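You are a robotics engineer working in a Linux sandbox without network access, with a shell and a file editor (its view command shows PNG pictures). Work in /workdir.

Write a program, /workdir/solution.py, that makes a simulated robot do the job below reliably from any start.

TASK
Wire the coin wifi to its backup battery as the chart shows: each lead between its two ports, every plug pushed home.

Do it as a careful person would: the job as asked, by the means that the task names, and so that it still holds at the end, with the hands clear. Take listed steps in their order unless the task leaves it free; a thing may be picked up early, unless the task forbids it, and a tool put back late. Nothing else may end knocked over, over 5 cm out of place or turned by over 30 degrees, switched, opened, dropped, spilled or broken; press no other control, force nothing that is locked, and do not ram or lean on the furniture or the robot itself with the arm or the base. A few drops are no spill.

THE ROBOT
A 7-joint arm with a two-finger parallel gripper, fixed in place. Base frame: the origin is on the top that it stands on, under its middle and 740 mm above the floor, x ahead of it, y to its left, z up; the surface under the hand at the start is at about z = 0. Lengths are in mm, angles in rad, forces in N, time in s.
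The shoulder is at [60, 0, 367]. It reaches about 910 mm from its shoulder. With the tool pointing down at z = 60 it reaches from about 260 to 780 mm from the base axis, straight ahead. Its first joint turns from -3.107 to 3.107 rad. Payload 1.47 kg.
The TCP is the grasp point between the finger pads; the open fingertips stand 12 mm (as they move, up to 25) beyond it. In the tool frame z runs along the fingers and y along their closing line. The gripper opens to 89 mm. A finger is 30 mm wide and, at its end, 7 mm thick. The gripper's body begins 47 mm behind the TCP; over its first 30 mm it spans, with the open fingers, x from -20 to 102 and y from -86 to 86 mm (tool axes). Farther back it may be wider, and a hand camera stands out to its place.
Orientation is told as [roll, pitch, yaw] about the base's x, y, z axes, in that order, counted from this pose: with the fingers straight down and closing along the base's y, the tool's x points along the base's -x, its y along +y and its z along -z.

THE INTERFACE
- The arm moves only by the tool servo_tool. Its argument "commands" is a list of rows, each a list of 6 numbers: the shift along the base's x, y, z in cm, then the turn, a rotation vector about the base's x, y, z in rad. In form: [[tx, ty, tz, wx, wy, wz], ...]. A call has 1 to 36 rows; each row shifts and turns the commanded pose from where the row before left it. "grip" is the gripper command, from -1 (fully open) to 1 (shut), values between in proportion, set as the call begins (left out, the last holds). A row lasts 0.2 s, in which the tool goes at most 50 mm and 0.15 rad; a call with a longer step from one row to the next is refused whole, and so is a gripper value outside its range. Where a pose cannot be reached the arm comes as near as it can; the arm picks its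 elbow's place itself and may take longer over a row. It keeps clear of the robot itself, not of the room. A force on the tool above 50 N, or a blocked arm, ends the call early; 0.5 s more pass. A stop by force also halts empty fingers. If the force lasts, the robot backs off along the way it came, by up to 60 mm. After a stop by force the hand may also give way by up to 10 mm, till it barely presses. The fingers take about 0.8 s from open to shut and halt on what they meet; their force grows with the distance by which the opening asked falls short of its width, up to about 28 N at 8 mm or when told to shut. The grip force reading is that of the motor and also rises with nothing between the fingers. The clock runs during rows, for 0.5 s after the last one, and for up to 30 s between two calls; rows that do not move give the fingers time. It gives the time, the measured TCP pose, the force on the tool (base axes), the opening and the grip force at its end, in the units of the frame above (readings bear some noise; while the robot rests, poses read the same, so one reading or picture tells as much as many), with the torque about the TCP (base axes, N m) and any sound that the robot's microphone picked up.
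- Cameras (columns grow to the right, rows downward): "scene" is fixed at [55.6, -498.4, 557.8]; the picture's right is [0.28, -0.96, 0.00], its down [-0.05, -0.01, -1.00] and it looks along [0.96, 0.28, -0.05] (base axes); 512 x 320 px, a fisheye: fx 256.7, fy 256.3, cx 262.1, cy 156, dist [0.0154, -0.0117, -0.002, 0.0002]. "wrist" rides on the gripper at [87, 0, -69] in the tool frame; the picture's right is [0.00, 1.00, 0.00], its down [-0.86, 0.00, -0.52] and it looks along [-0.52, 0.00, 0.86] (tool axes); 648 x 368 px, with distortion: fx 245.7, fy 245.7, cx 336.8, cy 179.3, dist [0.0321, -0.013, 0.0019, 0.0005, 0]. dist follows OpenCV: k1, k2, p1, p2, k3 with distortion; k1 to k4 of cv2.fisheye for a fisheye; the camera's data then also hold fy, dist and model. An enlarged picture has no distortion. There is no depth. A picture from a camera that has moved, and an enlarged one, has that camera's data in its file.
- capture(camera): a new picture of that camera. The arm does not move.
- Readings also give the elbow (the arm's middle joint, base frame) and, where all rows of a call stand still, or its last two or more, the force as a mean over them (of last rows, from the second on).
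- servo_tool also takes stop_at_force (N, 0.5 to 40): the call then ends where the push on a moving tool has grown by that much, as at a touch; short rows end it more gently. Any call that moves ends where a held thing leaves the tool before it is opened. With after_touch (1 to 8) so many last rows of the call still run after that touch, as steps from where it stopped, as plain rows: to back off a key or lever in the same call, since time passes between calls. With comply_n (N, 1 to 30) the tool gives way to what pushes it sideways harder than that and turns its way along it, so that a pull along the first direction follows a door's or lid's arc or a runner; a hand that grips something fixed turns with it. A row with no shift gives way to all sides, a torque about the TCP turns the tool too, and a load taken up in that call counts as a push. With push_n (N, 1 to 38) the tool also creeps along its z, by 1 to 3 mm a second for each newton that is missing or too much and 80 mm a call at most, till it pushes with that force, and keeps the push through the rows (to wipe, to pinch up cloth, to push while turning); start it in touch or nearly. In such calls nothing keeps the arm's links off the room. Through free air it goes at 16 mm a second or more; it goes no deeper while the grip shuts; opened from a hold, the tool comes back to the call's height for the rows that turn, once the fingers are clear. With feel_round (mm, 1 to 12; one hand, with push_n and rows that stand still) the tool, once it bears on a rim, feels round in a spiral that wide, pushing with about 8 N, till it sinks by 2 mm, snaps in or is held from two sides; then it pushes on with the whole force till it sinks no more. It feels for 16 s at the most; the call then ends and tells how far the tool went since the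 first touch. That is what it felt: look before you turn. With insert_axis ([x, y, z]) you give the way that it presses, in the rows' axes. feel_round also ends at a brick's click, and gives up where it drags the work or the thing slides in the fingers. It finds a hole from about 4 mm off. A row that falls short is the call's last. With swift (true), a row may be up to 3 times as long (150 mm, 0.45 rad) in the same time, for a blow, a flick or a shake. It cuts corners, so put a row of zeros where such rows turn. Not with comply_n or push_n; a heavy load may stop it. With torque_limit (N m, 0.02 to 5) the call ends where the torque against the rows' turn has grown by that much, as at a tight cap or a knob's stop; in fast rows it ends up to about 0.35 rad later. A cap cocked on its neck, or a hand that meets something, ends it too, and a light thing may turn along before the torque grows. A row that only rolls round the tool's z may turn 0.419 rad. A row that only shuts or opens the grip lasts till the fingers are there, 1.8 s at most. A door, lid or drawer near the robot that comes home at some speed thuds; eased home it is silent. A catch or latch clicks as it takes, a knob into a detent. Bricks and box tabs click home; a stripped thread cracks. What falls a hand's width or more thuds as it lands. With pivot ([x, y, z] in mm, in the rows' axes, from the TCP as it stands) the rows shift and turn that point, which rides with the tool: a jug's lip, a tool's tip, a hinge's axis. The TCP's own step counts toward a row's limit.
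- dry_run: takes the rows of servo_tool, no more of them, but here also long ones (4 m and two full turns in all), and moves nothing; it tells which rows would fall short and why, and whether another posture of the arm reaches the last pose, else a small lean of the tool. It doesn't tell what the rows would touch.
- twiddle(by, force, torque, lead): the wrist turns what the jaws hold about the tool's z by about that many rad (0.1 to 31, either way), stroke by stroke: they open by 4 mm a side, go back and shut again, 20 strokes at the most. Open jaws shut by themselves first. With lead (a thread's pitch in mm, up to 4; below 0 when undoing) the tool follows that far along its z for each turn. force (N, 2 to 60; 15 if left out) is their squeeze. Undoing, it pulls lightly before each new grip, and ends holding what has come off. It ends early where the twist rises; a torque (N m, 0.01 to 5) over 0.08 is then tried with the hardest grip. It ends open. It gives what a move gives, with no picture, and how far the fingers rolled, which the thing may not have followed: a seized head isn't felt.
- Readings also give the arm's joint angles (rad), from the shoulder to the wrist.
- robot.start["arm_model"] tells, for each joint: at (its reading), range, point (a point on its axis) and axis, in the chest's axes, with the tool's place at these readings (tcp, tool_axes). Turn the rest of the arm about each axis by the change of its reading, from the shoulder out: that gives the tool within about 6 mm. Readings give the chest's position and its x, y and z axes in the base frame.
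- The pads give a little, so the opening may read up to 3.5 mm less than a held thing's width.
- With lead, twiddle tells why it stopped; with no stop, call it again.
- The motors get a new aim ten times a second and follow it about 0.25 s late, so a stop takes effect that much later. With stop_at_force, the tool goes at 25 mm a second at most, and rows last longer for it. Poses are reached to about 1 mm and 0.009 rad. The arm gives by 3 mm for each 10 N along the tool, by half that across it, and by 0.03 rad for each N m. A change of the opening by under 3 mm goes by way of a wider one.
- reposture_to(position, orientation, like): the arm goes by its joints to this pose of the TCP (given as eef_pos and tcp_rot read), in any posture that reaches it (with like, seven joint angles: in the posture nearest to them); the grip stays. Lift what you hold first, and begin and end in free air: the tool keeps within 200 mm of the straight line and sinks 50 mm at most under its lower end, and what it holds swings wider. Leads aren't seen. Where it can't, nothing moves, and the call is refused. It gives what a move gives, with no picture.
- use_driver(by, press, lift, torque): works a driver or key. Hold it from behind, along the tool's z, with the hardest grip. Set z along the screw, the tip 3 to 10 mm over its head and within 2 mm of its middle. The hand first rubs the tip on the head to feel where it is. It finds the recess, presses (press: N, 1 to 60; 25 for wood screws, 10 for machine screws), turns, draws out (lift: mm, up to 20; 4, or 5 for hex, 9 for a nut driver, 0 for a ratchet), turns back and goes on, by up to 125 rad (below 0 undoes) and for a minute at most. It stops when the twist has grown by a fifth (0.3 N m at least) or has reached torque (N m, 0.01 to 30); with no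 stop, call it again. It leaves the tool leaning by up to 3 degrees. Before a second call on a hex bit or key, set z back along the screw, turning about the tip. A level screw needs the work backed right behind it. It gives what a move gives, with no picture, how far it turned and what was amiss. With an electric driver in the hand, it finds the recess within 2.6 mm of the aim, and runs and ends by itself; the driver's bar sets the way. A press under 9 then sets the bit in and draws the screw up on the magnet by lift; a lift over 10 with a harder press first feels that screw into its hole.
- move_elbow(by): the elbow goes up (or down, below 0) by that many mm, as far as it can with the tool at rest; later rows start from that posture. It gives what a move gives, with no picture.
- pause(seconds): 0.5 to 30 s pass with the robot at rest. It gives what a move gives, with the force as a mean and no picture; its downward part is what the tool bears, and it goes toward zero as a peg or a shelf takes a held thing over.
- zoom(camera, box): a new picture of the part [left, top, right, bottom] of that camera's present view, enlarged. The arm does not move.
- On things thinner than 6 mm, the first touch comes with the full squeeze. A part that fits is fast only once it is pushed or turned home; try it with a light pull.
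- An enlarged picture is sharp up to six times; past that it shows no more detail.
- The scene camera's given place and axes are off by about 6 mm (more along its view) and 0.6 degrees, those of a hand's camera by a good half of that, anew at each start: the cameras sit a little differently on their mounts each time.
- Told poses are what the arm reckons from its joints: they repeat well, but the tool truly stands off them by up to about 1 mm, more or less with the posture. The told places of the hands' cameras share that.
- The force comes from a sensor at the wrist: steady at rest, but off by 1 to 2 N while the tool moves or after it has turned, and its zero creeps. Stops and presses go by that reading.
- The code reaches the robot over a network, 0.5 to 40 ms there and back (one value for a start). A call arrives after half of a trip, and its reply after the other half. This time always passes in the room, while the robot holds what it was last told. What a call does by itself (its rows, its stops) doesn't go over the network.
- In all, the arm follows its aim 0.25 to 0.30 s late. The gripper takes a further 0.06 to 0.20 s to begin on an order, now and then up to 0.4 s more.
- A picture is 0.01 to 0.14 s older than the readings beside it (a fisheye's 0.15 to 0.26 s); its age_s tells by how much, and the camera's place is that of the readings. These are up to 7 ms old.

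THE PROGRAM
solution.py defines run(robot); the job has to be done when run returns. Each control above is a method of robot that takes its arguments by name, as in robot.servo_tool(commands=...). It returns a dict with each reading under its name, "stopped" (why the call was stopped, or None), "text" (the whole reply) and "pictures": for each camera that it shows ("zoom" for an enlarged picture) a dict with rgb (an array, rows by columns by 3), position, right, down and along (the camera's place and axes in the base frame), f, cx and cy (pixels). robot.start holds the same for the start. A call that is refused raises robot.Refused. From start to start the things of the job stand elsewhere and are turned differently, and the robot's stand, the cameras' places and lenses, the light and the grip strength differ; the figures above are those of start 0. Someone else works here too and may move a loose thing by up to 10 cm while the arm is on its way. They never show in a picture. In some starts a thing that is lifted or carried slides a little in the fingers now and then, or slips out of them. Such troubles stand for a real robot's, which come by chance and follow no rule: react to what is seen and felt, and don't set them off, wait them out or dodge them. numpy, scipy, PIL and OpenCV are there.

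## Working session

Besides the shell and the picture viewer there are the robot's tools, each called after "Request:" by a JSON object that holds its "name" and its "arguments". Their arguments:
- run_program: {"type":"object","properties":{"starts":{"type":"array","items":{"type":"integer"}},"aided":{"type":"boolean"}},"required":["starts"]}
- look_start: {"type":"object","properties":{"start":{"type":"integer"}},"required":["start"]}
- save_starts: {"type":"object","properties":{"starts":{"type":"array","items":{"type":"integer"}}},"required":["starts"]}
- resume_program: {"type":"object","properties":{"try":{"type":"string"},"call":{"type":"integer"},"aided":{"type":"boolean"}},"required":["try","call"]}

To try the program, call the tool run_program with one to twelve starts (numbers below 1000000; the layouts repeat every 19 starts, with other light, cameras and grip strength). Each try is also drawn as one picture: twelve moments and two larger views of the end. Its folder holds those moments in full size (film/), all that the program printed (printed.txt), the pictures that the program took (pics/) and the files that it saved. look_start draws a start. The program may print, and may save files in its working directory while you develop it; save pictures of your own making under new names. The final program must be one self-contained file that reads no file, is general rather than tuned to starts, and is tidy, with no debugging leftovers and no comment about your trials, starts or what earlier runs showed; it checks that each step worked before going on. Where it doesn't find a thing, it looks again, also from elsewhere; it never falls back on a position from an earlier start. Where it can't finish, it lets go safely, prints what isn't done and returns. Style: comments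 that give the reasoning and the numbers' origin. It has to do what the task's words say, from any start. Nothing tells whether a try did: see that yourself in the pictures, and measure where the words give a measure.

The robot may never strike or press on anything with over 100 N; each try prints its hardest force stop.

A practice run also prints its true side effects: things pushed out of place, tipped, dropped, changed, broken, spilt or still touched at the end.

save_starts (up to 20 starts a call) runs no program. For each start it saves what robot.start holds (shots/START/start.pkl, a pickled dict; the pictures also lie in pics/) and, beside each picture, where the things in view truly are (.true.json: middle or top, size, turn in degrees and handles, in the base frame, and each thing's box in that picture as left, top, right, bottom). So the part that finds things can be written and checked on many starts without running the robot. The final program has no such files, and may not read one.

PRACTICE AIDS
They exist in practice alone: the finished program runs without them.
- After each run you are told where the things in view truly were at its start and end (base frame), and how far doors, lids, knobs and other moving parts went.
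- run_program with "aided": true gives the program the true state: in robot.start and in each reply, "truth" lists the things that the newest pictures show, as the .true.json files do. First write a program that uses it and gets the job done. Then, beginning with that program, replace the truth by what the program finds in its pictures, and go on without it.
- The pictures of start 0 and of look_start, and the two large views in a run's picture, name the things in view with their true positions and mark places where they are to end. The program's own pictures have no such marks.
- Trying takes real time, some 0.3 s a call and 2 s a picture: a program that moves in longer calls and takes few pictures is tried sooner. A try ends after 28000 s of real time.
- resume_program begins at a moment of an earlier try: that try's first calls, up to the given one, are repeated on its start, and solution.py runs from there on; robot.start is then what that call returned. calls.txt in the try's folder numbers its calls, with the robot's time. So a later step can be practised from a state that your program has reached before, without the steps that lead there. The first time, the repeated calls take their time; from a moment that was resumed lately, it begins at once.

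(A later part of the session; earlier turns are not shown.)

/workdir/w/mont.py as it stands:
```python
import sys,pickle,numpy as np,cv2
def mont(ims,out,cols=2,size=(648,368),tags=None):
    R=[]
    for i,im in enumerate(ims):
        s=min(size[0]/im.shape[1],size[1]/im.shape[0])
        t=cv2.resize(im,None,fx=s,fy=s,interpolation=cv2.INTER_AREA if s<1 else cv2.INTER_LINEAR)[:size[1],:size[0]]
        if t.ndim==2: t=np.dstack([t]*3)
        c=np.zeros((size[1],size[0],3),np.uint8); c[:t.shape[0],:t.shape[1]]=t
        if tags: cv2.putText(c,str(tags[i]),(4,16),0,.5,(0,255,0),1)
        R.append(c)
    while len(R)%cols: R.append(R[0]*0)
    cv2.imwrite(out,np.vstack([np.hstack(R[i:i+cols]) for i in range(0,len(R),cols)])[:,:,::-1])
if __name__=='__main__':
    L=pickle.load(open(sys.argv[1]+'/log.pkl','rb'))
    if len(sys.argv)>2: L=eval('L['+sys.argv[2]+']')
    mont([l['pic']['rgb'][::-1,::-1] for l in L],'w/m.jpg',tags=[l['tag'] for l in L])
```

```bash
cd /workdir; cat w/src/a_head.py w/src/b_kin.py w/src/c_arm.py
```

```text
"""Wire the coin wifi to its backup battery.

The battery, the router and the coin box are screwed to the table in a row, and
three leads lie loose in front of them. With the wrist camera alone the program
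  1. finds the row, then every port, and with the ports calibrates the camera;
  2. looks over the table, takes a plug by its sides, measures how it sits in the
     fingers, and pushes it into its port until it snaps and withstands a pull;
  3. first frees a plug that is covered, hemmed in, out of reach or on its side;
  4. checks all six ports by sight at the end and redoes what is not seated.
Lengths are in mm, angles in rad and forces in N, in the base frame unless stated.
"""
from dataclasses import dataclass

import cv2
import numpy as np
from scipy import ndimage
from scipy.optimize import least_squares
from scipy.sparse.csgraph import dijkstra
from scipy.spatial.distance import cdist
from scipy.spatial.transform import Rotation

# ------------------------------------------------------------------ the job

# The chart: lead -> its (device, port) on the left and on the right, seen from the front.
CHART = {
    "red": (("battery", "12 V"), ("router", "POWER")),
    "yellow": (("router", "LAN"), ("coin box", "DATA")),
    "blue": (("battery", "5 V"), ("coin box", "POWER")),
}


@dataclass(frozen=True)
class DeviceType:
    """A device's casing. Offsets run to the right, seen from the front."""
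    colour: str
    width: float
    depth: float
    height: float
    row_offset: float   # from the router, roughly; it only guides the first search
    ports: dict         # label -> offset from the middle of the front


# Sizes of casings, ports and plugs are triangulated from wrist pictures.
DEVICES = {
    "battery": DeviceType("black", 170, 90, 100, -230, {"5 V": -50, "9 V": 0, "12 V": 50}),
    "router": DeviceType("white", 180, 100, 94, 0, {"POWER": -55, "WAN": 0, "LAN": 55}),
    "coin box": DeviceType("orange", 140, 110, 164, 220, {"DATA": -33, "POWER": 33}),
}
FLAT_PORTS = ("WAN", "LAN", "DATA")   # oblong holes; the others are round
PORT_HEIGHT = 50.0
RING_RADIUS = 10.5                    # the grey ring printed round every hole


@dataclass(frozen=True)
class PlugType:
    """A plug's frame: origin in the middle of the body's front, x along the pin, z up."""
    half: float     # half the side of the square body
    length: float   # of the body
    pin: float      # how far the pin or tongue stands out
    boot: float     # radius of the boot where it leaves the body


PLUGS = {
    "red": PlugType(6.5, 28.0, 10.0, 4.0),
    "yellow": PlugType(7.5, 28.0, 13.0, 4.3),
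    "blue": PlugType(6.5, 28.0, 10.0, 4.0),
}
BOOT_LENGTH, BOOT_END = 10.0, 2.8     # the tapered boot behind the body, its end radius
WIRE_RADIUS = 2.0

# ----------------------------------------------------------------- the hand

# The hand leans forward by this much while it holds a level plug. A housing stands out
# 57 mm on the side away from the camera, 100 mm above the plug, and would meet the tall
# coin box below 22 degrees.
LEAN = np.radians(25)
# With that lean the fingertips' corner on the camera's side is their lowest point
# (tool frame; 25.4 holds for openings up to 30 mm, found by touching the table).
HEEL = np.array([15.0, 0.0, 25.4])
FULL_GAP = 89.0
FINGER_THICKNESS = 7.0

# ----------------------------------------------------------------- geometry

UP = np.array([0.0, 0.0, 1.0])
TOOL_DOWN = np.diag([-1.0, 1.0, -1.0])   # the tool's axes at roll = pitch = yaw = 0


class Trouble(Exception):
    """A step did not work; the message tells what was seen or felt."""


def unit(v):
    return v / np.linalg.norm(v, axis=-1, keepdims=True)


def wrap(angle):
    return (angle + np.pi) % (2 * np.pi) - np.pi


def level(heading):
    """The level unit vector with this azimuth."""
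    return np.array([np.cos(heading), np.sin(heading), 0.0])


def azimuth(v):
    return np.arctan2(v[..., 1], v[..., 0])


def turn(axis, angle):
    """Rotation matrix about "x", "y" or "z"; an array of angles gives a stack of them."""
    angle = np.asarray(angle, float)
    k = "xyz".index(axis)
    i, j = (k + 1) % 3, (k + 2) % 3
    m = np.zeros(angle.shape + (3, 3))
    m[..., k, k] = 1
    m[..., i, i] = m[..., j, j] = np.cos(angle)
    m[..., j, i] = np.sin(angle)
    m[..., i, j] = -np.sin(angle)
    return m


def grid(*axes):
    """All combinations of the given coordinates, one per row."""
    return np.stack(np.meshgrid(*axes, indexing="ij"), -1).reshape(-1, len(axes)).astype(float)


class Pose:
    """A frame: origin p and axes R (columns). a @ b is b, given in a, seen from outside."""

    def __init__(self, p=(0, 0, 0), R=None):
        self.p = np.array(p, float)
        self.R = np.eye(3) if R is None else R

    @staticmethod
    def from_vector(v):
        """From a shift and a rotation vector."""
        return Pose(v[:3], Rotation.from_rotvec(v[3:6]).as_matrix())

    def __matmul__(self, other):
        return Pose(self.out(other.p), self.R @ other.R)

    def inverse(self):
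        return Pose(-self.R.T @ self.p, self.R.T)

    def out(self, points):
        """Points given in this frame, in outer coordinates."""
        return np.asarray(points, float) @ self.R.T + self.p

    def into(self, points):
        return (np.asarray(points, float) - self.p) @ self.R

    def shifted(self, by):
        return Pose(self.p + by, self.R)

    def step_to(self, other):
        """Shift and rotation vector, in outer axes, that lead to the other pose."""
        return other.p - self.p, Rotation.from_matrix(other.R @ self.R.T).as_rotvec()

    def toward(self, other, part):
        shift, spin = self.step_to(other)
        return Pose(self.p + part * shift, Rotation.from_rotvec(part * spin).as_matrix() @ self.R)

    @property
    def ahead(self):
        return self.R[:, 0]

    @property
    def heading(self):
        return azimuth(self.ahead)


def hand_axes(heading, lean):
    """Tool axes with the camera looking toward this azimuth and the fingers leaning that way."""
    return turn("z", heading) @ turn("y", -lean) @ TOOL_DOWN


# --------------------------------------------------------------- kinematics

class Kinematics:
    """The arm's joints turn about z, y, z, y, z, y, z when it stands straight up."""

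    def __init__(self, start):
        model = start["arm_model"]
        points = np.array(model["point"] + [model["tcp"]], float)
        axes = np.array(model["axis"], float)
        for i, angle in enumerate(model["at"]):   # turn every joint back to zero
            back = Rotation.from_rotvec(-angle * unit(axes[i]))
            points[i + 1:] = points[i] + back.apply(points[i + 1:] - points[i])
            axes = back.apply(axes)
        self.shoulder = points[1] + start["chest position"]
        self.upper, self.fore, self.hand = np.diff(points[[1, 3, 5, 7]], axis=0) * [1, 0, 1]
        self.low, self.high = np.array(model["range"]).T

    def forward(self, q):
        """TCP, tool axes, elbow and wrist for one posture or a stack of them."""
        upper = turn("z", q[..., 0]) @ turn("y", q[..., 1]) @ turn("z", q[..., 2])
        fore = upper @ turn("y", q[..., 3])
        hand = fore @ turn("z", q[..., 4]) @ turn("y", q[..., 5])
        elbow = self.shoulder + upper @ self.upper
        wrist = elbow + fore @ self.fore
        return wrist + hand @ self.hand, hand @ turn("z", q[..., 6] + np.pi), elbow, wrist

    def slack(self, q):
        """How far the joint nearest to its end is from it."""
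        return np.minimum(q - self.low, self.high - q).min(-1)

    def postures(self, pose):
        """The postures that reach a pose, with the last joint in steps of 2 degrees.

        That joint fixes the wrist's place, whose distance gives the elbow's bend. The arm
        then swings about the shoulder-wrist line till the forearm is square to joint 6.
        """
        q7 = np.linspace(-np.pi, np.pi, 180, endpoint=False)
        hand = pose.R @ turn("z", -q7 - np.pi)
        span = pose.p - hand @ self.hand - self.shoulder
        reach = np.linalg.norm(span, axis=1)
        a, b = np.linalg.norm(self.upper), np.linalg.norm(self.fore)
        straight = np.arctan2(*self.upper[::2]) - np.arctan2(*self.fore[::2])
        found = []
        with np.errstate(invalid="ignore", divide="ignore"):   # NaN stands for out of reach
            q4 = straight + np.arccos((reach ** 2 - a * a - b * b) / (2 * a * b))
            bent = self.upper + turn("y", q4) @ self.fore
            slant = np.arctan2(bent[:, 0], bent[:, 2])
            aim = turn("z", azimuth(span)) @ turn("y", np.arccos(span[:, 2] / reach))
            x, y, z = np.einsum("nji,nj->in", aim, hand[:, :, 1])
            swing = np.arccos(-z / np.tan(q4 - slant) / np.hypot(x, y))
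            for sign in (1, -1):
                upper = aim @ turn("z", np.arctan2(y, x) + sign * swing) @ turn("y", -slant)
                wrist = (upper @ turn("y", q4)).transpose(0, 2, 1) @ hand
                q = np.column_stack([
                    azimuth(upper[:, :, 2]), np.arccos(upper[:, 2, 2]),
                    np.arctan2(upper[:, 2, 1], -upper[:, 2, 0]), q4,
                    np.arctan2(-wrist[:, 0, 1], wrist[:, 1, 1]),
                    np.arctan2(-wrist[:, 2, 0], wrist[:, 2, 2]), q7])
                mirrored = q * [1, -1, 1, 1, 1, 1, 1]   # the shoulder's second solution
                mirrored[:, [0, 2]] = wrap(q[:, [0, 2]] + np.pi)
                found += [q, mirrored]
            q = np.vstack(found)
            # Short straight moves need some travel left in every joint and in the elbow.
            return q[(self.slack(q) > 0.1) & (q[:, 3] > straight + 0.3)]


# Balls (x, y, z, radius; tool frame) that cover the nearly shut hand above its fingertips,
# from its outline in side and front pictures.
HAND_BALLS = np.vstack([
    grid([-8, 8], [-18, 18], [5, -12], [11]),       # fingers
    grid([0], [-28, 28], [-32], [16]),              # their links
    grid([0], [-48, 48], [-50], [17]),              # knuckles
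    grid([0], [-27, 0, 27], [-70, -95], [29]),      # body
    grid([0], [-14, 14], [-125, -160], [39]),
    grid([-42], [0], [-92, -110], [19]),            # the housing opposite the camera
    [[93, 0, -82, 22], [62, 0, -105, 12]],          # camera and its stalk
    grid([0], [0], [-205, -245], [48]),             # wrist
])


class Room:
    """What the arm has to keep off, as boxes."""

    def __init__(self):
        self.boxes = []
        self.add(Pose(), (-2000, -2000, -100), (2000, 2000, 0))   # table
        self.add(Pose(), (-140, -140, 0), (142, 220, 102))        # the plate under the robot
        self.add(Pose(), (0, -65, 0), (120, 65, 400))             # the robot's column
        self.add(Pose(), (-140, 145, 0), (-65, 220, 1000))        # the mast on the plate
        self.fixed = len(self.boxes)

    def add(self, frame, low, high):
        low, high = np.array(low, float), np.array(high, float)
        self.boxes.append((frame @ Pose((low + high) / 2), (high - low) / 2))

    def set_devices(self, fronts):
        """Fronts have their origin at the foot of the front's middle and x into the device."""
        del self.boxes[self.fixed:]
        for name, kind in DEVICES.items():
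            self.add(fronts[name], (0, -kind.width / 2, 0), (kind.depth, kind.width / 2, kind.height))
        router = fronts["router"]
        self.add(router, (70, -90, 0), (105, 90, 170))         # its aerials
        # The chart (420 wide, 350 high) stands behind the row and the wall behind the
        # chart. Nothing needs doing there, so that whole zone is barred.
        self.add(router, (130, -420, 0), (400, 300, 360))
        self.add(router, (290, -2000, 0), (600, 2000, 2000))

    def clearance(self, centres, radii):
        """Least gap between the room and the balls along the last-but-one axis."""
        gaps = []
        for frame, half in self.boxes:
            beyond = np.abs(frame.into(centres)) - half
            distance = np.linalg.norm(np.maximum(beyond, 0), axis=-1) + np.minimum(beyond.max(-1), 0)
            gaps.append((distance - radii).min(-1))
        return np.min(gaps, axis=0)

    def hand_clearance(self, pose):
        return self.clearance(pose.out(HAND_BALLS[:, :3]), HAND_BALLS[:, 3])


# ------------------------------------------------------------------- motion

STILL = [0.0] * 6
# Fingertips at this TCP height pass 25 mm over seated plugs and their arching wires.
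TRAVEL_HEIGHT = 112.0
FOREARM_RADIUS = 65.0


class Arm:
    """Long moves go by planned postures, since the last joint cannot turn through the
    heading that faces away from the robot; short ones go in straight lines."""

    def __init__(self, robot):
        self.robot = robot
        self.kin = Kinematics(robot.start)
        self.room = Room()
        self.reading = robot.start
        self.bad_postures = []   # goals of moves that failed; later plans shun them
        self.aim = self.pose     # the commanded pose, from which the rows of a call count

    @property
    def pose(self):
        spin = Rotation.from_euler("xyz", self.reading["tcp_rot"]).as_matrix()
        return Pose(self.reading["eef_pos"], spin @ TOOL_DOWN)

    @property
    def joints(self):
        return np.array(self.reading["joint angles"])

    @property
    def gap(self):
        return self.reading["finger_gap"]

    @property
    def force(self):
        return np.array(self.reading.get("mean force", self.reading["force"]))

    def servo(self, rows, **options):
        self.reading = self.robot.servo_tool(commands=[[float(v) for v in row] for row in rows], **options)
        if self.reading["stopped"] or "out of reach" in self.reading:
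            self.aim = self.pose
            return False
        return True

    def set_gap(self, gap):
        self.servo([STILL], grip=float(1 - 2 * gap / FULL_GAP))

    def slide(self, goal, speed=150.0, **options):
        """Go in a straight line (speed in mm/s); True if nothing ended the move early."""
        shift, spin = self.aim.step_to(goal)
        count = np.ceil(max(np.linalg.norm(shift) / (0.2 * speed), np.linalg.norm(spin) / 0.12))
        count = int(np.clip(count, 1, 34))
        self.aim = goal
        return self.servo([np.r_[shift / 10, spin] / count] * count + [STILL], **options)

    def rise(self, height=TRAVEL_HEIGHT):
        if self.aim.p[2] < height - 3:
            self.slide(self.aim.shifted(UP * (height - self.aim.p[2])))

    def link_clearance(self, q):
        """For a stack of postures, the forearm's gap to the room and to the robot's shoulder."""
        _, _, elbow, wrist = self.kin.forward(q)
        forearm = elbow[:, None] + np.linspace(0, 1, 5)[:, None] * (wrist - elbow)[:, None]
        housing = self.kin.shoulder + turn("z", q[:, 0]) @ [0, 90, 0]   # it bulges out to the left
        to_shoulder = np.linalg.norm(forearm - housing[:, None], axis=-1).min(1) - 75
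        return np.minimum(self.room.clearance(forearm, 0), to_shoulder) - FOREARM_RADIUS

    def options(self, pose, margin=3.0):
        """The collision-free postures for a pose, and a cost for each: low for a high
        elbow, joints far from their ends and a forearm far from the room."""
        if self.room.hand_clearance(pose) < margin:
            return np.empty((0, 7)), np.empty(0)
        q = self.kin.postures(pose)
        elbow_height, gap = self.kin.forward(q)[2][:, 2], self.link_clearance(q)
        cost = ((660 - elbow_height) / 200) ** 2 + 0.15 / self.kin.slack(q) + 20 / np.maximum(gap, 1)
        for bad in self.bad_postures:
            cost += 20 * ramp(np.linalg.norm(q - bad, axis=1), 1.2, 0)
        keep = (gap > 10) & (elbow_height > 330)
        return q[keep], cost[keep]

    def reaches(self, pose, margin=3.0):
        return len(self.options(pose, margin)[0]) > 0

    def plan(self, poses, from_here=False):
        """The cheapest unbroken chain of postures through the poses (or None), and its cost."""
        before, total, layers = self.joints[None], np.zeros(1), []
        for pose in poses:
            q, cost = self.options(pose)
            change = np.abs(before[:, None] - q[None])
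            effort = (change ** 2).sum(-1)
            if layers or from_here:
                # Up to 0.9 rad a joint, the tool stays near the line between two poses.
                effort = np.where(change.max(-1) < 0.9, 3 * effort, np.inf)
            else:
                effort = 0.5 * np.sqrt(effort)
            ways = total[:, None] + effort
            if not np.isfinite(ways).any():
                return None, np.inf
            layers.append((q, ways.argmin(0)))
            before, total = q, ways.min(0) + cost
        chain, index = [], total.argmin()
        for q, came_from in layers[::-1]:
            chain.append(q[index])
            index = came_from[index]
        return chain[::-1], total.min()

    def take_posture(self, q):
        place, axes, _, _ = self.kin.forward(q)
        try:
            self.reading = self.robot.reposture_to(
                position=place.tolist(), like=q.tolist(),
                orientation=Rotation.from_matrix(axes @ TOOL_DOWN).as_euler("xyz").tolist())
        except self.robot.Refused as refusal:
            self.bad_postures.append(q)
            raise Trouble(f"a move was refused: {refusal}") from None
        self.aim = Pose(place, axes)
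        if self.reading["stopped"] or np.linalg.norm(self.pose.p - place) > 3:
            self.aim = self.pose
            raise Trouble(f"a move ended early: {self.reading['stopped']}")

    def sweep_is_clear(self, start, end):
        """Does the even turn of all joints keep the arm off the room and over the leads?"""
        parts = np.linspace(0, 1, int(np.abs(end - start).max() / 0.06) + 3)
        q = start + parts[:, None] * (end - start)
        place, axes, _, _ = self.kin.forward(q)
        balls = place[:, None] + HAND_BALLS[:, :3] @ axes.transpose(0, 2, 1)
        gap = np.minimum(self.room.clearance(balls, HAND_BALLS[:, 3]), self.link_clearance(q))
        lowest = (balls[..., 2] - HAND_BALLS[:, 3]).min(1)
        # 35 mm also cover wide open fingers; an end that is nearer sets the standard.
        return (gap.min() > min(35, gap[0] - 2, gap[-1] - 2)
                and lowest.min() > min(90, lowest[0] - 5, lowest[-1] - 5))

    def route(self, goal):
        """Postures that lead to the goal: direct if that is clear, else by one detour."""
        start = self.joints
        if self.sweep_is_clear(start, goal):
            return [goal]
        rng = np.random.default_rng(0)
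        detours = (start + goal) / 2 + rng.normal(size=(600, 7)) * np.linspace(0.15, 1.2, 600)[:, None]
        for via in detours[self.kin.slack(detours) > 0.2]:
            if self.sweep_is_clear(start, via) and self.sweep_is_clear(via, goal):
                return [via, goal]
        raise Trouble("no clear way for the arm")

    def travel(self, goal):
        """Bring the empty hand to a posture."""
        self.rise()
        for end in self.route(goal):
            self.swing(self.joints, end)

    def swing(self, start, end):
        """Turn the joints evenly, in halves where the tool's arc is more than reposture_to takes."""
        arc = self.kin.forward(np.linspace(start, end, 9))[0]
        bulge = np.linalg.norm(arc - np.linspace(arc[0], arc[-1], 9), axis=1).max()
        if bulge > 150 or arc[:, 2].min() < arc[[0, -1], 2].min() - 35:
            self.swing(start, (start + end) / 2)
            self.swing((start + end) / 2, end)
        else:
            self.take_posture(end)

    def go(self, poses):
        """Bring the empty hand to one of these poses, earlier and easier ones preferred."""
        poses = [pose for pose in poses if self.room.hand_clearance(pose) > 20]
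        for _ in range(3):
            plans = [self.plan([pose]) for pose in poses]
            ranked = [(cost + 0.5 * k, k) for k, (chain, cost) in enumerate(plans) if chain]
            if not ranked:
                break
            try:
                self.travel(plans[min(ranked)[1]][0][0])
                return True
            except Trouble as trouble:
                print(f"Trying another way: {trouble}")
        return False
```

```bash
cd /workdir; cat w/src/d_view.py w/src/e_dev.py w/src/f_port.py
```

```text
# ----------------------------------------------------------------- pictures

class View:
    """One wrist picture, with the means to look up what it shows at points in space."""

    def __init__(self, eye, picture, tool, gap):
        self.eye, self.tool, self.gap = eye, tool, gap
        self.raw = np.asarray(picture["rgb"])
        axes = np.column_stack([picture["right"], picture["down"], picture["along"]])
        self.told = Pose(picture["position"], Rotation.from_matrix(axes).as_matrix())
        self.focal = np.array([picture["f"], picture.get("fy", picture["f"])])
        self.centre = np.array([picture["cx"], picture["cy"]])
        self.dist = np.array(picture.get("dist", np.zeros(5)), float)
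        self.cache = {}

    @property
    def camera(self):
        return self.told @ self.eye.mount_error

    def project(self, points):
        local = self.camera.into(points)
        # The lens polynomial folds back far outside the picture; such points are clipped.
        flat = local[..., :2] / np.maximum(local[..., 2:], 1e-3)
        x, y = np.moveaxis(np.clip(flat, [-1.6, -1.0], [1.6, 1.0]), -1, 0)
        k1, k2, p1, p2, k3 = self.dist
        r2 = x * x + y * y
        radial = 1 + r2 * (k1 + r2 * (k2 + r2 * k3))
        bent = np.stack([x * radial + 2 * p1 * x * y + p2 * (r2 + 2 * x * x),
                         y * radial + p1 * (r2 + 2 * y * y) + 2 * p2 * x * y], -1)
        return bent * self.focal + self.centre

    def on_plane(self, pixels, point, normal):
        """Where the rays through these pixels meet a plane."""
        flat = ((np.asarray(pixels, float) - self.centre) / self.focal).reshape(-1, 1, 2)
        flat = cv2.undistortPoints(flat, np.eye(3), self.dist).reshape(-1, 2)
        camera = self.camera
        rays = np.column_stack([flat, np.ones(len(flat))]) @ camera.R.T
        return camera.p + rays * ((point - camera.p) @ normal / (rays @ normal))[:, None]

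    def sample(self, image, points):
        """The image's values at points in space; zero outside the picture."""
        pixels = np.moveaxis(self.project(points)[..., ::-1], -1, 0)
        return ndimage.map_coordinates(image, pixels, order=1, output=np.float32)

    @property
    def rgb(self):
        """White-balanced, 0 to 1, with the grain smoothed."""
        if "rgb" not in self.cache:
            smooth = cv2.GaussianBlur(self.raw.astype(np.float32) / 255, (0, 0), 0.7)
            self.cache["rgb"] = smooth * self.eye.gains.astype(np.float32)
        return self.cache["rgb"]

    @property
    def unhidden(self):
        """1 where the fingers and their links do not block the view."""
        if "unhidden" not in self.cache:
            mask = np.ones(self.raw.shape[:2], np.float32)
            inner = self.gap / 2 - 1
            tip = np.interp(self.gap, [30, 45, FULL_GAP], [HEEL[2], 24, 12.4]) + 3
            outline = np.vstack([grid([-17, 17], [inner, inner + 16], [tip]),
                                 grid([-17, 17], [inner - 3, inner + 55], [-50])])
            for side in (1, -1):
                pixels = self.project(self.tool.out(outline * [1, side, 1]))
                cv2.fillConvexPoly(mask, cv2.convexHull(pixels.round().astype(np.int32)), 0)
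            self.cache["unhidden"] = mask
        return self.cache["unhidden"]

    def mask(self, colour):
        """How surely each pixel has this colour, 0 to 1.

        Hues are near 3 (red), 27 (orange), 47 (yellow) and 218 degrees (blue). The wood's
        is near 32, so the measures for red and yellow are made to vanish there.
        """
        if colour not in self.cache:
            r, g, b = np.moveaxis(self.rgb, -1, 0)
            most, least = self.rgb.max(-1), self.rgb.min(-1)
            scale = most + 0.04   # keeps the grain in dark parts from counting as colour
            if colour == "red":
                sure = ramp((r - g - 1.5 * np.abs(g - b)) / scale, 0.12, 0.36)
            elif colour == "yellow":
                # Deep shadows on the wood turn yellowish, so darkness counts more here.
                sure = ramp((g - b - 1.2 * np.abs(r - g)) / (most + 0.25), 0.10, 0.20)
            elif colour == "blue":
                sure = ramp((b - r) / scale, 0.12, 0.36)
            elif colour == "orange":
                sure = ramp(np.minimum(r - g, g - b) / scale, 0.24, 0.32) * ramp(most / np.median(most), 0.6, 1.2)
            elif colour == "white":
                sure = ramp(least / scale, 0.7, 0.82) * ramp(least / np.median(most), 0.6, 1.3)
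            else:
                sure = ramp(most / np.median(most), 0.8, 0.5)
            self.cache[colour] = sure
        return self.cache[colour]


def ramp(values, zero, one):
    return np.clip((values - zero) / (one - zero), 0, 1)


class Eye:
    """The wrist camera, with what is learnt about it during the run."""

    def __init__(self, arm):
        self.arm = arm
        self.mount_error = Pose()   # the true camera in the frame of the told one
        self.gains = np.ones(3)
        self.first = View(self, arm.robot.start["pictures"]["wrist"], arm.pose, arm.gap)
        self.mount = arm.pose.inverse() @ self.first.told

    def look(self):
        picture = self.arm.robot.capture(camera="wrist")["pictures"]["wrist"]
        return View(self, picture, self.arm.pose, self.arm.gap)

    def zoom(self, points):
        """An enlarged picture that holds these points."""
        # The camera rides on the tool, so the first view tells where they appear.
        pixels = self.first.project(self.first.tool.out(self.arm.pose.into(points)))
        size = np.array(self.first.raw.shape[1::-1])
        half = size * np.clip((np.ptp(pixels, axis=0) / size).max(), 1 / 6, 0.9) / 2
        middle = np.clip((pixels.min(0) + pixels.max(0)) / 2, half, size - half)
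        box = [int(round(v)) for v in np.r_[middle - half, middle + half]]
        picture = self.arm.robot.zoom(camera="wrist", box=box)["pictures"]["zoom"]
        return View(self, picture, self.arm.pose, self.arm.gap)

    def balance(self, views):
        """The brightest things in view, the chart and the router, are white."""
        pixels = np.vstack([view.raw.reshape(-1, 3) for view in views]).astype(float)
        pixels = pixels[pixels.max(1) < 250]
        white = np.median(pixels[pixels.min(1) >= np.percentile(pixels.min(1), 98)], axis=0)
        self.gains = white.mean() / white
        for view in views:
            view.cache.clear()

    def pose_to_see(self, target, heading, dip, distance):
        """The tool pose from which the camera looks at the target, dip below the level."""
        own_dip = np.arcsin(self.mount.R[2, 2])   # with the fingers straight down
        axes = hand_axes(heading, own_dip - dip)
        place = target - distance * (np.cos(dip) * level(heading) - np.sin(dip) * UP)
        return Pose(place - axes @ self.mount.p, axes)


def share_of_colour(views, colour, points):
    """For each point, the share of the views that see it in which it has this colour."""
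    seen = sum(view.sample(view.unhidden, points) for view in views)
    coloured = sum(view.sample(view.mask(colour) * view.unhidden, points) for view in views)
    return coloured / (seen + 0.2)


# ------------------------------------------------------ finding the devices

def match_row(views):
    """Where a black, a white and an orange box in a row explain the views best.

    Points inside a box show its colour from every side, so each box is tested near its
    foot and near its top. Returns a score (0 to 1) and the rough pose of every front.
    """
    cell, reach = 10.0, 36
    xs, ys = np.arange(-600, 1150, cell), np.arange(-1100, 1100, cell)
    solid = {}
    for name, kind in DEVICES.items():
        points = grid(xs, ys, [15, kind.height - 5]).reshape(len(xs), len(ys), 2, 3)
        solid[name] = share_of_colour(views, kind.colour, points) @ np.float32([0.35, 0.65])
    steps = np.arange(-reach, reach + 1) * cell
    around = grid(steps, steps, [0]).reshape(len(steps), len(steps), 3)
    best_score, row = -1.0, None
    for heading in np.radians(np.arange(0, 360, 3)):
        local = around @ turn("z", heading)
        score = 1.0
        for name, kind in DEVICES.items():
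            foot = (ramp(np.abs(local[..., 0] - kind.depth / 2) - kind.depth / 2, 5, -5)
                    * ramp(np.abs(local[..., 1] + kind.row_offset) - kind.width / 2, 5, -5))
            fill = cv2.filter2D(solid[name], -1, foot / foot.sum(), borderType=cv2.BORDER_CONSTANT)
            score = score * np.cbrt(np.maximum(fill, 0))
        i, j = np.unravel_index(score.argmax(), score.shape)
        if score[i, j] > best_score:
            best_score, row = score[i, j], Pose((xs[i], ys[j], 0), turn("z", heading))
    return best_score, {name: row @ Pose((0, -kind.row_offset, 0)) for name, kind in DEVICES.items()}


def find_row(arm, eye):
    """Look round from above the chart's height till the row of devices is made out."""
    views = [eye.first]
    arm.rise(430)
    base = arm.kin.shoulder * [1, 1, 0]
    outward = azimuth(arm.pose.p - base)
    # Drawn in toward the robot, the hand is farther from the walls than where it began.
    place = base + 330 * level(outward) + 450 * UP
    for count, aside in enumerate(np.radians([45, -45, 100, -100, 160, 15, -15]), 1):
        if arm.go([Pose(place, hand_axes(outward + aside, 0.05))]):
            views.append(eye.look())
        if count >= 2:
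            eye.balance(views)
            score, fronts = match_row(views)
            if score > 0.5:
                return fronts
    raise Trouble("the three devices were not found")


# ------------------------------------------------- ports, camera calibration

FACE_CELL = 0.4   # mm a pixel in straightened pictures of a device's front
MIDLINE = np.array([15.0, 0.0, 20.0])   # between the fingertips, on the camera's side (tool frame)


def port_pose(fronts, device, label):
    """The frame that a plug has when it is home in this port."""
    return fronts[device] @ Pose((0, -DEVICES[device].ports[label], PORT_HEIGHT))


def face_points(half_width, half_height):
    """A raster on a port frame's y-z plane."""
    ys, zs = (np.arange(-round(half / FACE_CELL), round(half / FACE_CELL) + 1) * FACE_CELL
              for half in (half_width, half_height))
    return grid([0], ys, zs).reshape(len(ys), len(zs), 3)


def port_likeness(view, port, device, label, search, size=RING_RADIUS + 2):
    """Correlation with a drawn port, for shifts of up to `search` along the front.

    It uses the blue channel, in which the ring stands out from black and orange alike.
    """
    _, y, z = np.moveaxis(face_points(size, size), -1, 0)
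    radius = np.hypot(y, z)
    rim = np.maximum(np.abs(y) - 6.4, np.abs(z) - 4.6) if label in FLAT_PORTS else radius - 3.1
    casing = 1.5 if DEVICES[device].colour == "white" else 0.0
    drawn = (ramp(rim, -0.5, 0.5) + (casing - 1) * ramp(radius - RING_RADIUS, -0.5, 0.5)).astype(np.float32)
    margin = round(search / FACE_CELL) * FACE_CELL + round(size / FACE_CELL) * FACE_CELL
    face = view.sample(view.rgb[..., 2], port.out(face_points(margin, margin)))
    return cv2.matchTemplate(face, drawn, cv2.TM_CCOEFF_NORMED)


def peak(likeness):
    """The best correlation and its shift in the port's frame, to a fraction of a cell."""
    inner = likeness[1:-1, 1:-1]
    i, j = np.array(np.unravel_index(inner.argmax(), inner.shape)) + 1
    fine = [np.clip((a - c) / min(2 * (a - 2 * b + c), -1e-9), -1, 1)
            for a, b, c in (likeness[i - 1:i + 2, j], likeness[i, j - 1:j + 2])]
    cells = np.array([i, j]) + fine - (np.array(likeness.shape) - 1) / 2
    return likeness[i, j], np.r_[0, cells * FACE_CELL]


def sight_ports(view, fronts, device, search):
    """Sightings (view, device, label, pixel) of a device's ports; all of them or none."""
    ports = {label: port_pose(fronts, device, label) for label in DEVICES[device].ports}
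    if unit(fronts[device].p - view.camera.p) @ fronts[device].ahead < 0.45:
        return []   # too grazing
    # The ports are sought together, so that neither a letter nor a neighbour passes for one.
    together = sum(ndimage.maximum_filter(port_likeness(view, port, device, label, search), round(8 / FACE_CELL))
                   for label, port in ports.items())
    common = Pose(peak(together)[1])
    sightings = []
    for label, port in ports.items():
        score, shift = peak(port_likeness(view, port @ common, device, label, 9))
        place = (port @ common).out([shift])
        if score < 0.7 or view.sample(view.unhidden, place)[0] < 1:
            return []
        sightings.append((view, device, label, view.project(place)[0]))
    return sightings


def sight_midline(view):
    """The picture column of the point midway between the fingertips, or None.

    It is taken from the dark fingers' outer edges against the table.
    """
    ys = np.arange(-30, 30, 0.1)
    strip = view.tool.out(grid(MIDLINE[:1], ys, MIDLINE[2] + np.arange(-2, 2.1, 0.25)))
    brightness = view.sample(view.rgb.max(-1), strip).reshape(len(ys), -1).mean(1)
    slope = ndimage.gaussian_filter1d(brightness, 3, order=1) / brightness.max()
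    outer, edges = view.gap / 2 + FINGER_THICKNESS, []
    for side in (1, -1):
        outward = side * slope * (np.abs(ys - side * outer) < 5)
        edges.append(ys[outward.argmax()])
    if abs((edges[0] - edges[1]) / 2 - outer) > 1.5:
        return None
    return view.project(view.tool.out(MIDLINE + [0, np.mean(edges), 0]))[0]


def adjust(eye, fronts, sightings, midline=None):
    """Fit the fronts and the camera's mount to the sightings; returns the misses in mm.

    midline, a view with its column between the fingers, pins the mount sideways, which
    the ports alone leave uncertain by a millimetre or two.
    """
    rough = dict(fronts)

    def miss(view, place, pixel):
        return (view.project(place) - pixel) / view.focal * view.camera.into(place)[2]

    def port_misses(x):
        eye.mount_error = Pose.from_vector(x)
        for name, (dx, dy, spin) in zip(DEVICES, x[6:].reshape(-1, 3)):
            fronts[name] = rough[name] @ Pose((dx, dy, 0), turn("z", spin))
        return np.array([miss(view, port_pose(fronts, device, label).p, pixel)
                         for view, device, label, pixel in sightings])

    # The mount is told to about 3 mm and 0.35 degrees; the arm's own errors blur each
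    # sighting by about half a millimetre. A front that was not sighted stays where it is.
    spread = np.r_[[3.0] * 3, [0.006] * 3, [40, 40, 0.1] * len(DEVICES)]

    def residuals(x):
        rows = [port_misses(x).ravel() / 0.5, x / spread]
        if midline:
            view, column = midline
            rows.append(miss(view, view.tool.out(MIDLINE), column)[:1] / 0.1)
        return np.concatenate(rows)

    fit = least_squares(residuals, np.zeros(len(spread)), x_scale=spread, loss="soft_l1", f_scale=2.0)
    return np.linalg.norm(port_misses(fit.x), axis=1)


def find_ports(arm, eye, fronts):
    """Refine the fronts from close views; from unlike sides these also give the mount."""
    views, sightings = [], []
    for farther in (0, 50, 100):
        # device, degrees aside, degrees of dip, distance
        for device, aside, dip, distance in (("router", 0, 50, 330), ("battery", -30, 35, 210),
                                             ("router", 0, 30, 200), ("coin box", 30, 35, 210)):
            arm.room.set_devices(fronts)
            front = fronts[device]
            if not arm.go([eye.pose_to_see(front.out(PORT_HEIGHT * UP), front.heading + np.radians(angle),
                                           np.radians(dip), distance + farther)
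                           for angle in sorted((-30, -15, 0, 15, 30), key=lambda a: abs(a - aside))]):
                continue
            views += [eye.look(), eye.zoom(front.out(grid([0], [-100, 100], [20, 80])))]
            sightings = [s for view in views for name in DEVICES for s in sight_ports(view, fronts, name, 40)]
            if sightings:
                sightings = [s for s, m in zip(sightings, adjust(eye, fronts, sightings)) if m < 1.5]
        places = [{tuple(s[0].tool.p) for s in sightings if s[1] == name} for name in DEVICES]
        if min(map(len, places)) >= 2:
            break
    else:
        raise Trouble("the ports were not made out")
    router = fronts["router"]
    for aside in (0, -120, 120):
        if arm.go([eye.pose_to_see(router.out((-220, aside - 100, 0)), router.heading + np.radians(angle),
                                   np.radians(65), 300) for angle in (30, 0, 60, -30, -60)]):
            view = eye.zoom(arm.pose.out(MIDLINE + grid([0], [-34, 34], [0])))
            column = sight_midline(view)
            if column is not None:
                adjust(eye, fronts, sightings, (view, column))
                break
    arm.room.set_devices(fronts)
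```

```bash
cd /workdir; cat w/src/g_plug.py w/src/h_map.py; cat w/off.py w/show.py
```

```text
# ------------------------------------------------------------ measuring plugs

EDGE_RADIUS = 1.3   # of the plug's body


def plug_solids(kind):
    """Corner points of the body (less its rounded edges) and of the boot."""
    core = kind.half - EDGE_RADIUS
    body = grid([EDGE_RADIUS - kind.length, -EDGE_RADIUS], [-core, core], [-core, core])
    ring = turn("x", np.linspace(0, 2 * np.pi, 12, endpoint=False)) @ UP
    boot = np.vstack([ring * kind.boot - [kind.length, 0, 0],
                      ring * BOOT_END - [kind.length + BOOT_LENGTH, 0, 0]])
    return body, boot


def hull_distance(pixels, corners):
    """Distance of pixels from the convex hull of the corners, below zero inside it."""
    corners = corners[cv2.convexHull(corners.astype(np.float32), returnPoints=False)[:, 0]]
    ex, ey = (np.roll(corners, -1, 0) - corners).T
    dx, dy = pixels[:, :1] - corners[:, 0], pixels[:, 1:] - corners[:, 1]
    part = np.clip((dx * ex + dy * ey) / (ex * ex + ey * ey + 1e-9), 0, 1)
    distance = np.sqrt(((dx - part * ex) ** 2 + (dy - part * ey) ** 2).min(1))
    return np.where((ex * dy - ey * dx >= 0).all(1), -distance, distance)


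class Patch:
    """The pixels of a view round the place where a plug is expected."""

    def __init__(self, view, colour, pose, margin, held):
        self.view, self.solids = view, plug_solids(PLUGS[colour])
        corners = pose.out(np.vstack(self.solids))
        self.mm = max(view.camera.into(corners)[:, 2].mean(), 30) / view.focal[0]
        outline = view.project(corners)
        stride = max(1, int(max(0.3, margin / 12) / self.mm))
        low = np.maximum(outline.min(0) - margin / self.mm, 0).astype(int)
        high = np.minimum(outline.max(0) + margin / self.mm, view.raw.shape[1::-1]).astype(int)
        self.pixels = grid(np.arange(low[0], high[0], stride), np.arange(low[1], high[1], stride))
        index = tuple(self.pixels.T[::-1].astype(int))
        self.own = view.mask(colour)[index]
        others = np.max([view.mask(c) for c in PLUGS if c != colour], axis=0)
        self.foreign = cv2.dilate(others, np.ones((5, 5)))[index] > 0.5
        # A held plug shows in full between the pads, inside the margin of the fingers' mask.
        self.usable = ~self.foreign & (held | (view.unhidden[index] > 0))

    def distance(self, pose):
        """Each pixel's distance in mm from the outline that the plug has in this pose."""
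        body, boot = (hull_distance(self.pixels, self.view.project(pose.out(solid))) * self.mm
                      for solid in self.solids)
        return np.minimum(body - EDGE_RADIUS, boot)

    def misfit(self, pose, blur):
        drawn = 0.5 - 0.5 * np.tanh(self.distance(pose) / max(blur, self.mm))
        return (drawn - self.own) * self.usable * np.sqrt(2000 / max(len(self.pixels), 1))

    def agreement(self, pose):
        """1 if the plug's colour fills its outline and ends there, less otherwise."""
        distance, slack = self.distance(pose), 0.6 + self.mm
        inside = (distance < -slack) & self.usable
        halo = (distance > slack) & (distance < slack + 2) & self.usable
        if inside.sum() < 8 or halo.sum() < 8:
            return 0.0
        return self.own[inside].mean() - max(self.own[halo].mean() - 0.08, 0)   # 0.08 is the wire


def fit_plug(views, colour, guess, spread, blurs, held=False):
    """Move the plug's model till its outline matches the colour in all views.

    spread tells how far the guess may be off along and about the plug's axes; the fit
    runs once for each of the blurs (mm). Returns the pose and the worst agreement.
    """
    spread, x = np.array(spread, float), np.zeros(6)
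    for blur in blurs:
        patches = [Patch(view, colour, guess @ Pose.from_vector(x * spread), 2.5 + 3 * blur, held)
                   for view in views]

        def misfit(x):
            pose = guess @ Pose.from_vector(x * spread)
            return np.concatenate([patch.misfit(pose, blur) for patch in patches] + [x * (0.5 + blur)])

        x = least_squares(misfit, x, max_nfev=15, ftol=1e-4).x
    pose = guess @ Pose.from_vector(x * spread)
    return pose, min(patch.agreement(pose) for patch in patches)


# ------------------------------------------------------------- finding leads

MAP_CELL = 2.0


@dataclass
class Lead:
    """What a look over the table showed of one lead."""
    wire: np.ndarray   # points on the table that have its colour
    plugs: list        # rough poses of its loose plugs, the surest first


def map_leads(views, row):
    """Find the leads on the table in front of the row (the router's front frame)."""
    xs, ys = np.arange(-520, -6, MAP_CELL), np.arange(-680, 680, MAP_CELL)
    points = row.out(grid(xs, ys, [6])).reshape(len(xs), len(ys), 3)
    leads = {}
    for colour, kind in PLUGS.items():
        share = share_of_colour(views, colour, points)
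        # Specks are dropped; a wire's piece between two crossings is still larger.
        pieces, _ = ndimage.label(share > 0.35, np.ones((3, 3)))
        wire = (pieces > 0) & (np.bincount(pieces.ravel())[pieces] >= 12)
        found = []
        for i, j, heading in thick_places(share):
            middle = Pose(points[i, j] * [1, 1, 0] + kind.half * UP, row.R @ turn("z", heading))
            seeing = [view for view in views if view.sample(view.unhidden, middle.out(grid([-25, 25], [0], [0]))).all()]
            if not seeing:
                continue
            # The boot and the wire have the plug's colour; the pin has not.
            ahead, behind = (share_of_colour(seeing, colour, middle.out(
                grid(side * np.arange(19, 36, 2), np.arange(-8, 9, 2), [0]))).mean() for side in (1, -1))
            guess = middle @ Pose(R=turn("z", np.pi * (ahead > behind))) @ Pose((kind.length / 2, 0, 0))
            pose, agreement = fit_plug(seeing, colour, guess, (8, 8, 2, 0.05, 0.05, 0.3), (2.5, 1.2))
            found.append((agreement - min(ahead, behind), pose))
        found.sort(key=lambda entry: -entry[0])
        leads[colour] = Lead(points[wire], [pose for score, pose in found if score > 0.55])
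    return leads


def thick_places(share):
    """Cells and headings (modulo half a turn) where a plug's body fits into a colour map."""
    steps = np.arange(-8, 9) * MAP_CELL
    around = grid(steps, steps, [0]).reshape(len(steps), len(steps), 3)
    headings, fills = np.radians(np.arange(0, 180, 10)), []
    for heading in headings:
        along, across, _ = np.moveaxis(np.abs(around @ turn("z", heading)), -1, 0)
        body = ramp(along, 15, 13) * ramp(across, 8, 6)
        fills.append(cv2.filter2D(share, -1, body / body.sum(), borderType=cv2.BORDER_CONSTANT))
    best, which, places = np.max(fills, axis=0), np.argmax(fills, axis=0), []
    while best.max() > 0.55 and len(places) < 5:   # a bare wire fills less than half
        i, j = np.unravel_index(best.argmax(), best.shape)
        places.append((i, j, headings[which[i, j]]))
        cv2.circle(best, (int(j), int(i)), round(30 / MAP_CELL), 0, -1)
    return places


def trace_wire(wire, start):
    """The wire's course in steps of 5 mm, from its point nearest to start to its far end."""
    _, kept = np.unique(np.round(wire[:, :2] / 4), axis=0, return_index=True)
    points = wire[kept]
    spans = cdist(points, points)
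    # Hops bridge what other leads hide; their extra cost keeps the way on the wire.
    costs = np.where(spans < 45, spans + 3 * np.maximum(spans - 7, 0), 0)
    first = np.linalg.norm(points[:, :2] - start[:2], axis=1).argmin()
    far, came_from = dijkstra(costs, indices=first, return_predecessors=True)
    way = [np.where(np.isfinite(far), far, 0).argmax()]
    while came_from[way[-1]] >= 0:
        way.append(came_from[way[-1]])
    near = cdist(points[way[::-1]], wire) < 8   # the mean of these is the wire's middle
    course = near @ wire / near.sum(1, keepdims=True)
    run = np.r_[0, np.linalg.norm(np.diff(course, axis=0), axis=1).cumsum()]
    return np.column_stack([np.interp(np.arange(0, run[-1] + 1, 5), run, column) for column in course.T])


import sys,pickle,time,glob,json; sys.path.insert(0,'/workdir/w')
from sol import *
from mont import mont
np.set_printoptions(suppress=True,precision=2,linewidth=170)
class Fake:
    def __init__(s,start): s.start=start
def setup(s):
    arm=Arm(Fake(pickle.load(open(f'/workdir/shots/{s%19}/start.pkl','rb')))); return arm,Eye(arm)
def draw_pts(im,v,P,col=(0,255,0),r=1):
    for p in v.project(P).reshape(-1,2): cv2.circle(im,tuple(int(x) for x in (p*16).round()),r*16,col,-1,cv2.LINE_AA,4)
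def draw_dev(v,fronts):
    im=(v.raw*(0.6+0.4*v.unhidden[...,None])).astype(np.uint8)
    for n,k in DEVICES.items():
        C=grid([0,k.depth],[-k.width/2,k.width/2],[0,k.height]); P=v.project(fronts[n].out(C)).round().astype(int)
        for i in range(8):
            for b in (1,2,4):
                if not i&b: cv2.line(im,tuple(map(int,P[i])),tuple(map(int,P[i|b])),(0,255,0),1)
    return im
def load(run):
    if not str(run).startswith('/'): run=glob.glob(f'/workdir/runs/{int(run):03d}_*')[0]
    s=int(run.split('start')[-1].split('_')[0]); arm,eye=setup(s); V=[]
    with open(run+'/views.pkl','rb') as f:
        while True:
            try: e=pickle.load(f)
            except EOFError: break
            v=View(eye,e['pic'],Pose(*e['tool']),e['gap']); v.tag=e['tag']; v.e=e; V.append(v)
    e=V[-1].e; eye.first=V[0]; eye.mount=V[0].tool.inverse()@V[0].told
    eye.mount_error=Pose(*e['err']); eye.gains=e['gains']
    fronts={n:Pose(p,R)@Pose([-h[0],0,-h[2]]) for n,(p,R,h) in zip(DEVICES,e['boxes'][arm.room.fixed:])}
    if fronts: arm.room.set_devices(fronts)
    return arm,eye,V,fronts
def cal(s):
    arm,eye,V,fronts=load(f'/workdir/runs/007_start{s}'); V=[v for v in V if 'run<<' in v.tag]
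    for search in (40,8):
        S=[x for v in V for d in DEVICES for x in sight_ports(v,fronts,d,search)]; m=adjust(eye,fronts,S)
    arm.room.set_devices(fronts)
    return arm,eye,V,fronts
def rect(v,P): return np.dstack([v.sample(v.raw[...,c].astype(np.float32),P) for c in range(3)]).astype(np.uint8)
def draw_plug(v,colour,pose,im=None,col=(0,255,0)):
    im=v.raw.copy() if im is None else im
    k=PLUGS[colour]; body,boot=plug_solids(k); body=np.vstack([body+EDGE_RADIUS*unit(d) for d in grid([-1,0,1],[-1,0,1],[-1,0,1]) if d.any()])
    for s in (body,boot):
        cv2.polylines(im,[cv2.convexHull((v.project(pose.out(s))*16).astype(np.int32))],True,col,1,cv2.LINE_AA,4)
    return im
from off import *
run=sys.argv[1]; arm,eye,V,fronts=load('/workdir/runs/'+run)
if len(sys.argv)>2: V=eval('V['+sys.argv[2]+']') if ':' in sys.argv[2] else [V[int(i)] for i in sys.argv[2].split(',')]
cols=int(sys.argv[3]) if len(sys.argv)>3 else 3
w=min(648,1400//cols)
mont([v.raw[::-1,::-1] for v in V],'/workdir/w/m.jpg',cols,(w,w*368//648),[v.tag for v in V])
```

```bash
cd /workdir; cat w/src/i_job.py
```

```text
# ------------------------------------------------------------- handling plugs

OPEN_GAP = 26.0       # 5 mm or more on each side of a plug, yet narrow among the wires
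CARRY_HEIGHT = 80.0   # of a carried plug; seated plugs and their wires reach up to 58
STAND_OFF = 50.0      # from here the camera sees the port over the held plug


class Blocked(Trouble):
    """The plug cannot be taken as it lies."""

    def __init__(self, why, plug, remedy):
        super().__init__(why)
        self.plug, self.remedy = plug, remedy


def grip_pose(plug, colour, floor=1.0, roll=0.0, lean=LEAN, behind=30.0):
    """The tool pose that takes a plug by its sides, the heel this far behind its front.

    At 30 mm the fingers end 3 mm short of the plug's front and so do not keep it from
    going home. They stay `floor` above the table, or level with the plug's underside.
    """
    axes = plug.R @ turn("x", roll) @ hand_axes(0, lean)
    pose = Pose(plug.out((-behind, 0, 0)) - axes @ HEEL, axes)
    down = -plug.R @ turn("x", roll) @ UP
    outer = OPEN_GAP / 2 + FINGER_THICKNESS
    lowest = pose.out(HEEL * grid([1, -1], [1], [1]).repeat(2, 0) + grid([0, 0], [-outer, outer], [0]))[:, 2].min()
    return pose.shifted(down * min(PLUGS[colour].half - 1, (lowest - floor) / -down[2]))


def lying_flat(plug, height):
    return Pose(plug.p * [1, 1, 0] + height * UP, turn("z", plug.heading))


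class Job:
    def __init__(self, robot):
        self.arm = Arm(robot)
        self.eye = Eye(self.arm)
        self.fronts = {}
        self.seated = set()   # ports whose plug is home
        self.held = None      # the held plug's pose in the tool frame

    @property
    def row(self):
        return self.fronts["router"]

    def survey(self):
        self.fronts = find_row(self.arm, self.eye)
        self.arm.set_gap(OPEN_GAP)
        find_ports(self.arm, self.eye, self.fronts)

    def look_over_table(self):
        views = []
        for aside in (200, -250):
            target = self.row.out((-110, aside, 0))
            if self.arm.go([self.eye.pose_to_see(target, self.row.heading + np.radians(angle), np.radians(dip), 400)
                            for angle in (0, 25, -25, 50, -50, 90, -90) for dip in (68, 80)]):
                views.append(self.eye.look())
        return map_leads(views, self.row)

    def carry_path(self, start, held, port, bulge):
        """Tool poses that bring a held plug from start to before the port, turning evenly."""
        end = (port @ Pose((-STAND_OFF - 10, 0, CARRY_HEIGHT - PORT_HEIGHT)))
        shift, spin = start.step_to(end)
        count = int(np.ceil(max(np.linalg.norm(shift) / 80, np.linalg.norm(spin) / 0.42, 1 + bulge / 40)))
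        return [start.toward(end, part).shifted(-port.ahead * bulge * np.sin(np.pi * part)) @ held.inverse()
                for part in np.arange(1, count + 1) / count]

    def plan_carry(self, lead_in, start, held, port, from_here=False):
        """Postures through the lead-in poses and on to the port, bowing out where need be."""
        for bulge in (0, 50, 100):
            chain, _ = self.arm.plan(lead_in + self.carry_path(start, held, port, bulge), from_here)
            if chain:
                return chain
        return None

    def zoom_on(self, plug, margin):
        return self.eye.zoom(plug.out(grid([-40 - margin, 13 + margin], [-8 - margin, 8 + margin], [-8, 8])))

    def take(self, colour, rough, port):
        arm, kind = self.arm, PLUGS[colour]
        rough = lying_flat(rough, kind.half)
        grip = grip_pose(rough, colour)
        lifted = lying_flat(rough, CARRY_HEIGHT)
        held = grip.inverse() @ rough
        chain = None
        for dip in (65, 55, 45, 35):
            above = self.eye.pose_to_see(rough.out((-14, 0, 0)), rough.heading, np.radians(dip), 170 / np.sin(np.radians(dip)))
            chain = self.plan_carry([above, above.toward(grip.shifted(30 * UP), 0.5), grip.shifted(30 * UP), grip, lifted @ held.inverse()], lifted, held, port)
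            if chain:
                break
        if not chain:
            raise Blocked("the hand cannot get at the plug", rough, "shift")
        arm.travel(chain[0])
        top = self.zoom_on(rough, 22)
        plug, agreement = fit_plug([top], colour, rough, (10, 10, 1, 0.05, 0.05, 0.3), (4, 1.5, 0.5))
        print("top", agreement, rough.into(plug.p))
        if agreement < 0.6:
            raise Trouble("the plug is not where it was seen")
        arm.take_posture(chain[2])
        low = self.zoom_on(plug, 14)
        plug, agreement = fit_plug([top, low], colour, plug, (4, 4, 3, 0.12, 0.12, 0.15), (1.5, 0.4))
        print("both", agreement, plug.p, np.degrees(Rotation.from_matrix(plug.R).as_euler("xyz")))
        if agreement < 0.7:
            raise Trouble("two looks at the plug disagree")
        if plug.out((-14, 0, 0))[2] < kind.half + 1.5 and plug.R[2, 2] > np.cos(0.15):
            plug = lying_flat(plug, kind.half)
        grip = grip_pose(plug, colour)
        arm.slide(grip.shifted(18 * UP))
        arm.slide(grip, speed=25, stop_at_force=6)
        arm.set_gap(0)
        if abs(arm.gap - 2 * kind.half) > 1.5:
            raise Trouble(f"the fingers closed to {arm.gap} mm")
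        self.held = arm.pose.inverse() @ plug
        self.measure_held(colour)
        arm.slide(arm.aim.shifted(UP * (CARRY_HEIGHT - plug.p[2])), speed=100)

    def measure_held(self, colour, port=None):
        tool = self.arm.pose
        pitch = np.arctan2(self.held.ahead[2], -self.held.ahead[0])
        guess = tool @ Pose(self.held.p * [1, 0, 1], hand_axes(0, -pitch).T)
        points = guess.out(grid([-40, 0], [-14, 14], [-12, 12]))
        if port:
            points = np.vstack([points, port.out(grid([0], [0], [-12, 12]))])
        view = self.eye.zoom(points)
        plug, agreement = fit_plug([view], colour, guess, (1.5, 0.2, 3, 0.03, 0.1, 0.01), (2, 0.8, 0.25), held=True)
        print("held", agreement, guess.into(plug.p), np.degrees(Pose().step_to(guess.inverse() @ plug)[1]))
        if agreement < 0.5:
            raise Trouble("the plug does not show between the fingers")
        self.held = tool.inverse() @ plug
        return view

    def insert(self, colour, key):
        arm, kind, port = self.arm, PLUGS[colour], port_pose(self.fronts, *key)

        def at(out):
            return port @ Pose((-out, 0, 0)) @ self.held.inverse()

        def standing_out():
            return -port.into(arm.pose.out(self.held.p))[0]

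        chain = self.plan_carry([], arm.pose @ self.held, self.held, port, from_here=True)
        if not chain:
            raise Trouble("no way from here to the port")
        for q in chain:
            arm.take_posture(q)
        arm.slide(at(STAND_OFF))
        view = self.measure_held(colour, port)
        score, shift = peak(port_likeness(view, port, *key, search=4, size=8 if key[1] in FLAT_PORTS else 6))
        print("port", score, shift)
        if score > 0.7:
            port = port @ Pose(shift)
        arm.slide(at(kind.pin + 4))
        arm.slide(at(0), speed=6, stop_at_force=4)
        print("touch", port.into(arm.pose.out(self.held.p)), arm.reading.get("heard"))
        if standing_out() > kind.pin - 2:
            arm.servo([STILL] * 3, push_n=8, feel_round=4, insert_axis=port.ahead.tolist())
            print("felt", port.into(arm.pose.out(self.held.p)), arm.reading.get("heard"))
        arm.slide(arm.aim.shifted(port.ahead * (standing_out() + 14)), speed=6, stop_at_force=20)
        print("push", port.into(arm.pose.out(self.held.p)), arm.reading.get("heard"))
        arm.set_gap(OPEN_GAP)
        self.held = None
        arm.slide(arm.aim @ Pose((0, 0, -45)))
        self.zoom_on(port, 10)
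        self.seated.add(key)


def run(robot):
    job = Job(robot)
    job.survey()
    for colour, keys in CHART.items():
        for key in keys:
            plugs = job.look_over_table()[colour].plugs[:2]
            print("==", colour, key, len(plugs))
            try:
                if plugs:
                    job.take(colour, sorted(plugs, key=lambda p: -job.row.into(p.p)[1])[0 if key == keys[0] else -1], port_pose(job.fronts, *key))
                    job.insert(colour, key)
            except Trouble as trouble:
                print("TROUBLE", trouble)
                job.arm.set_gap(OPEN_GAP)
```

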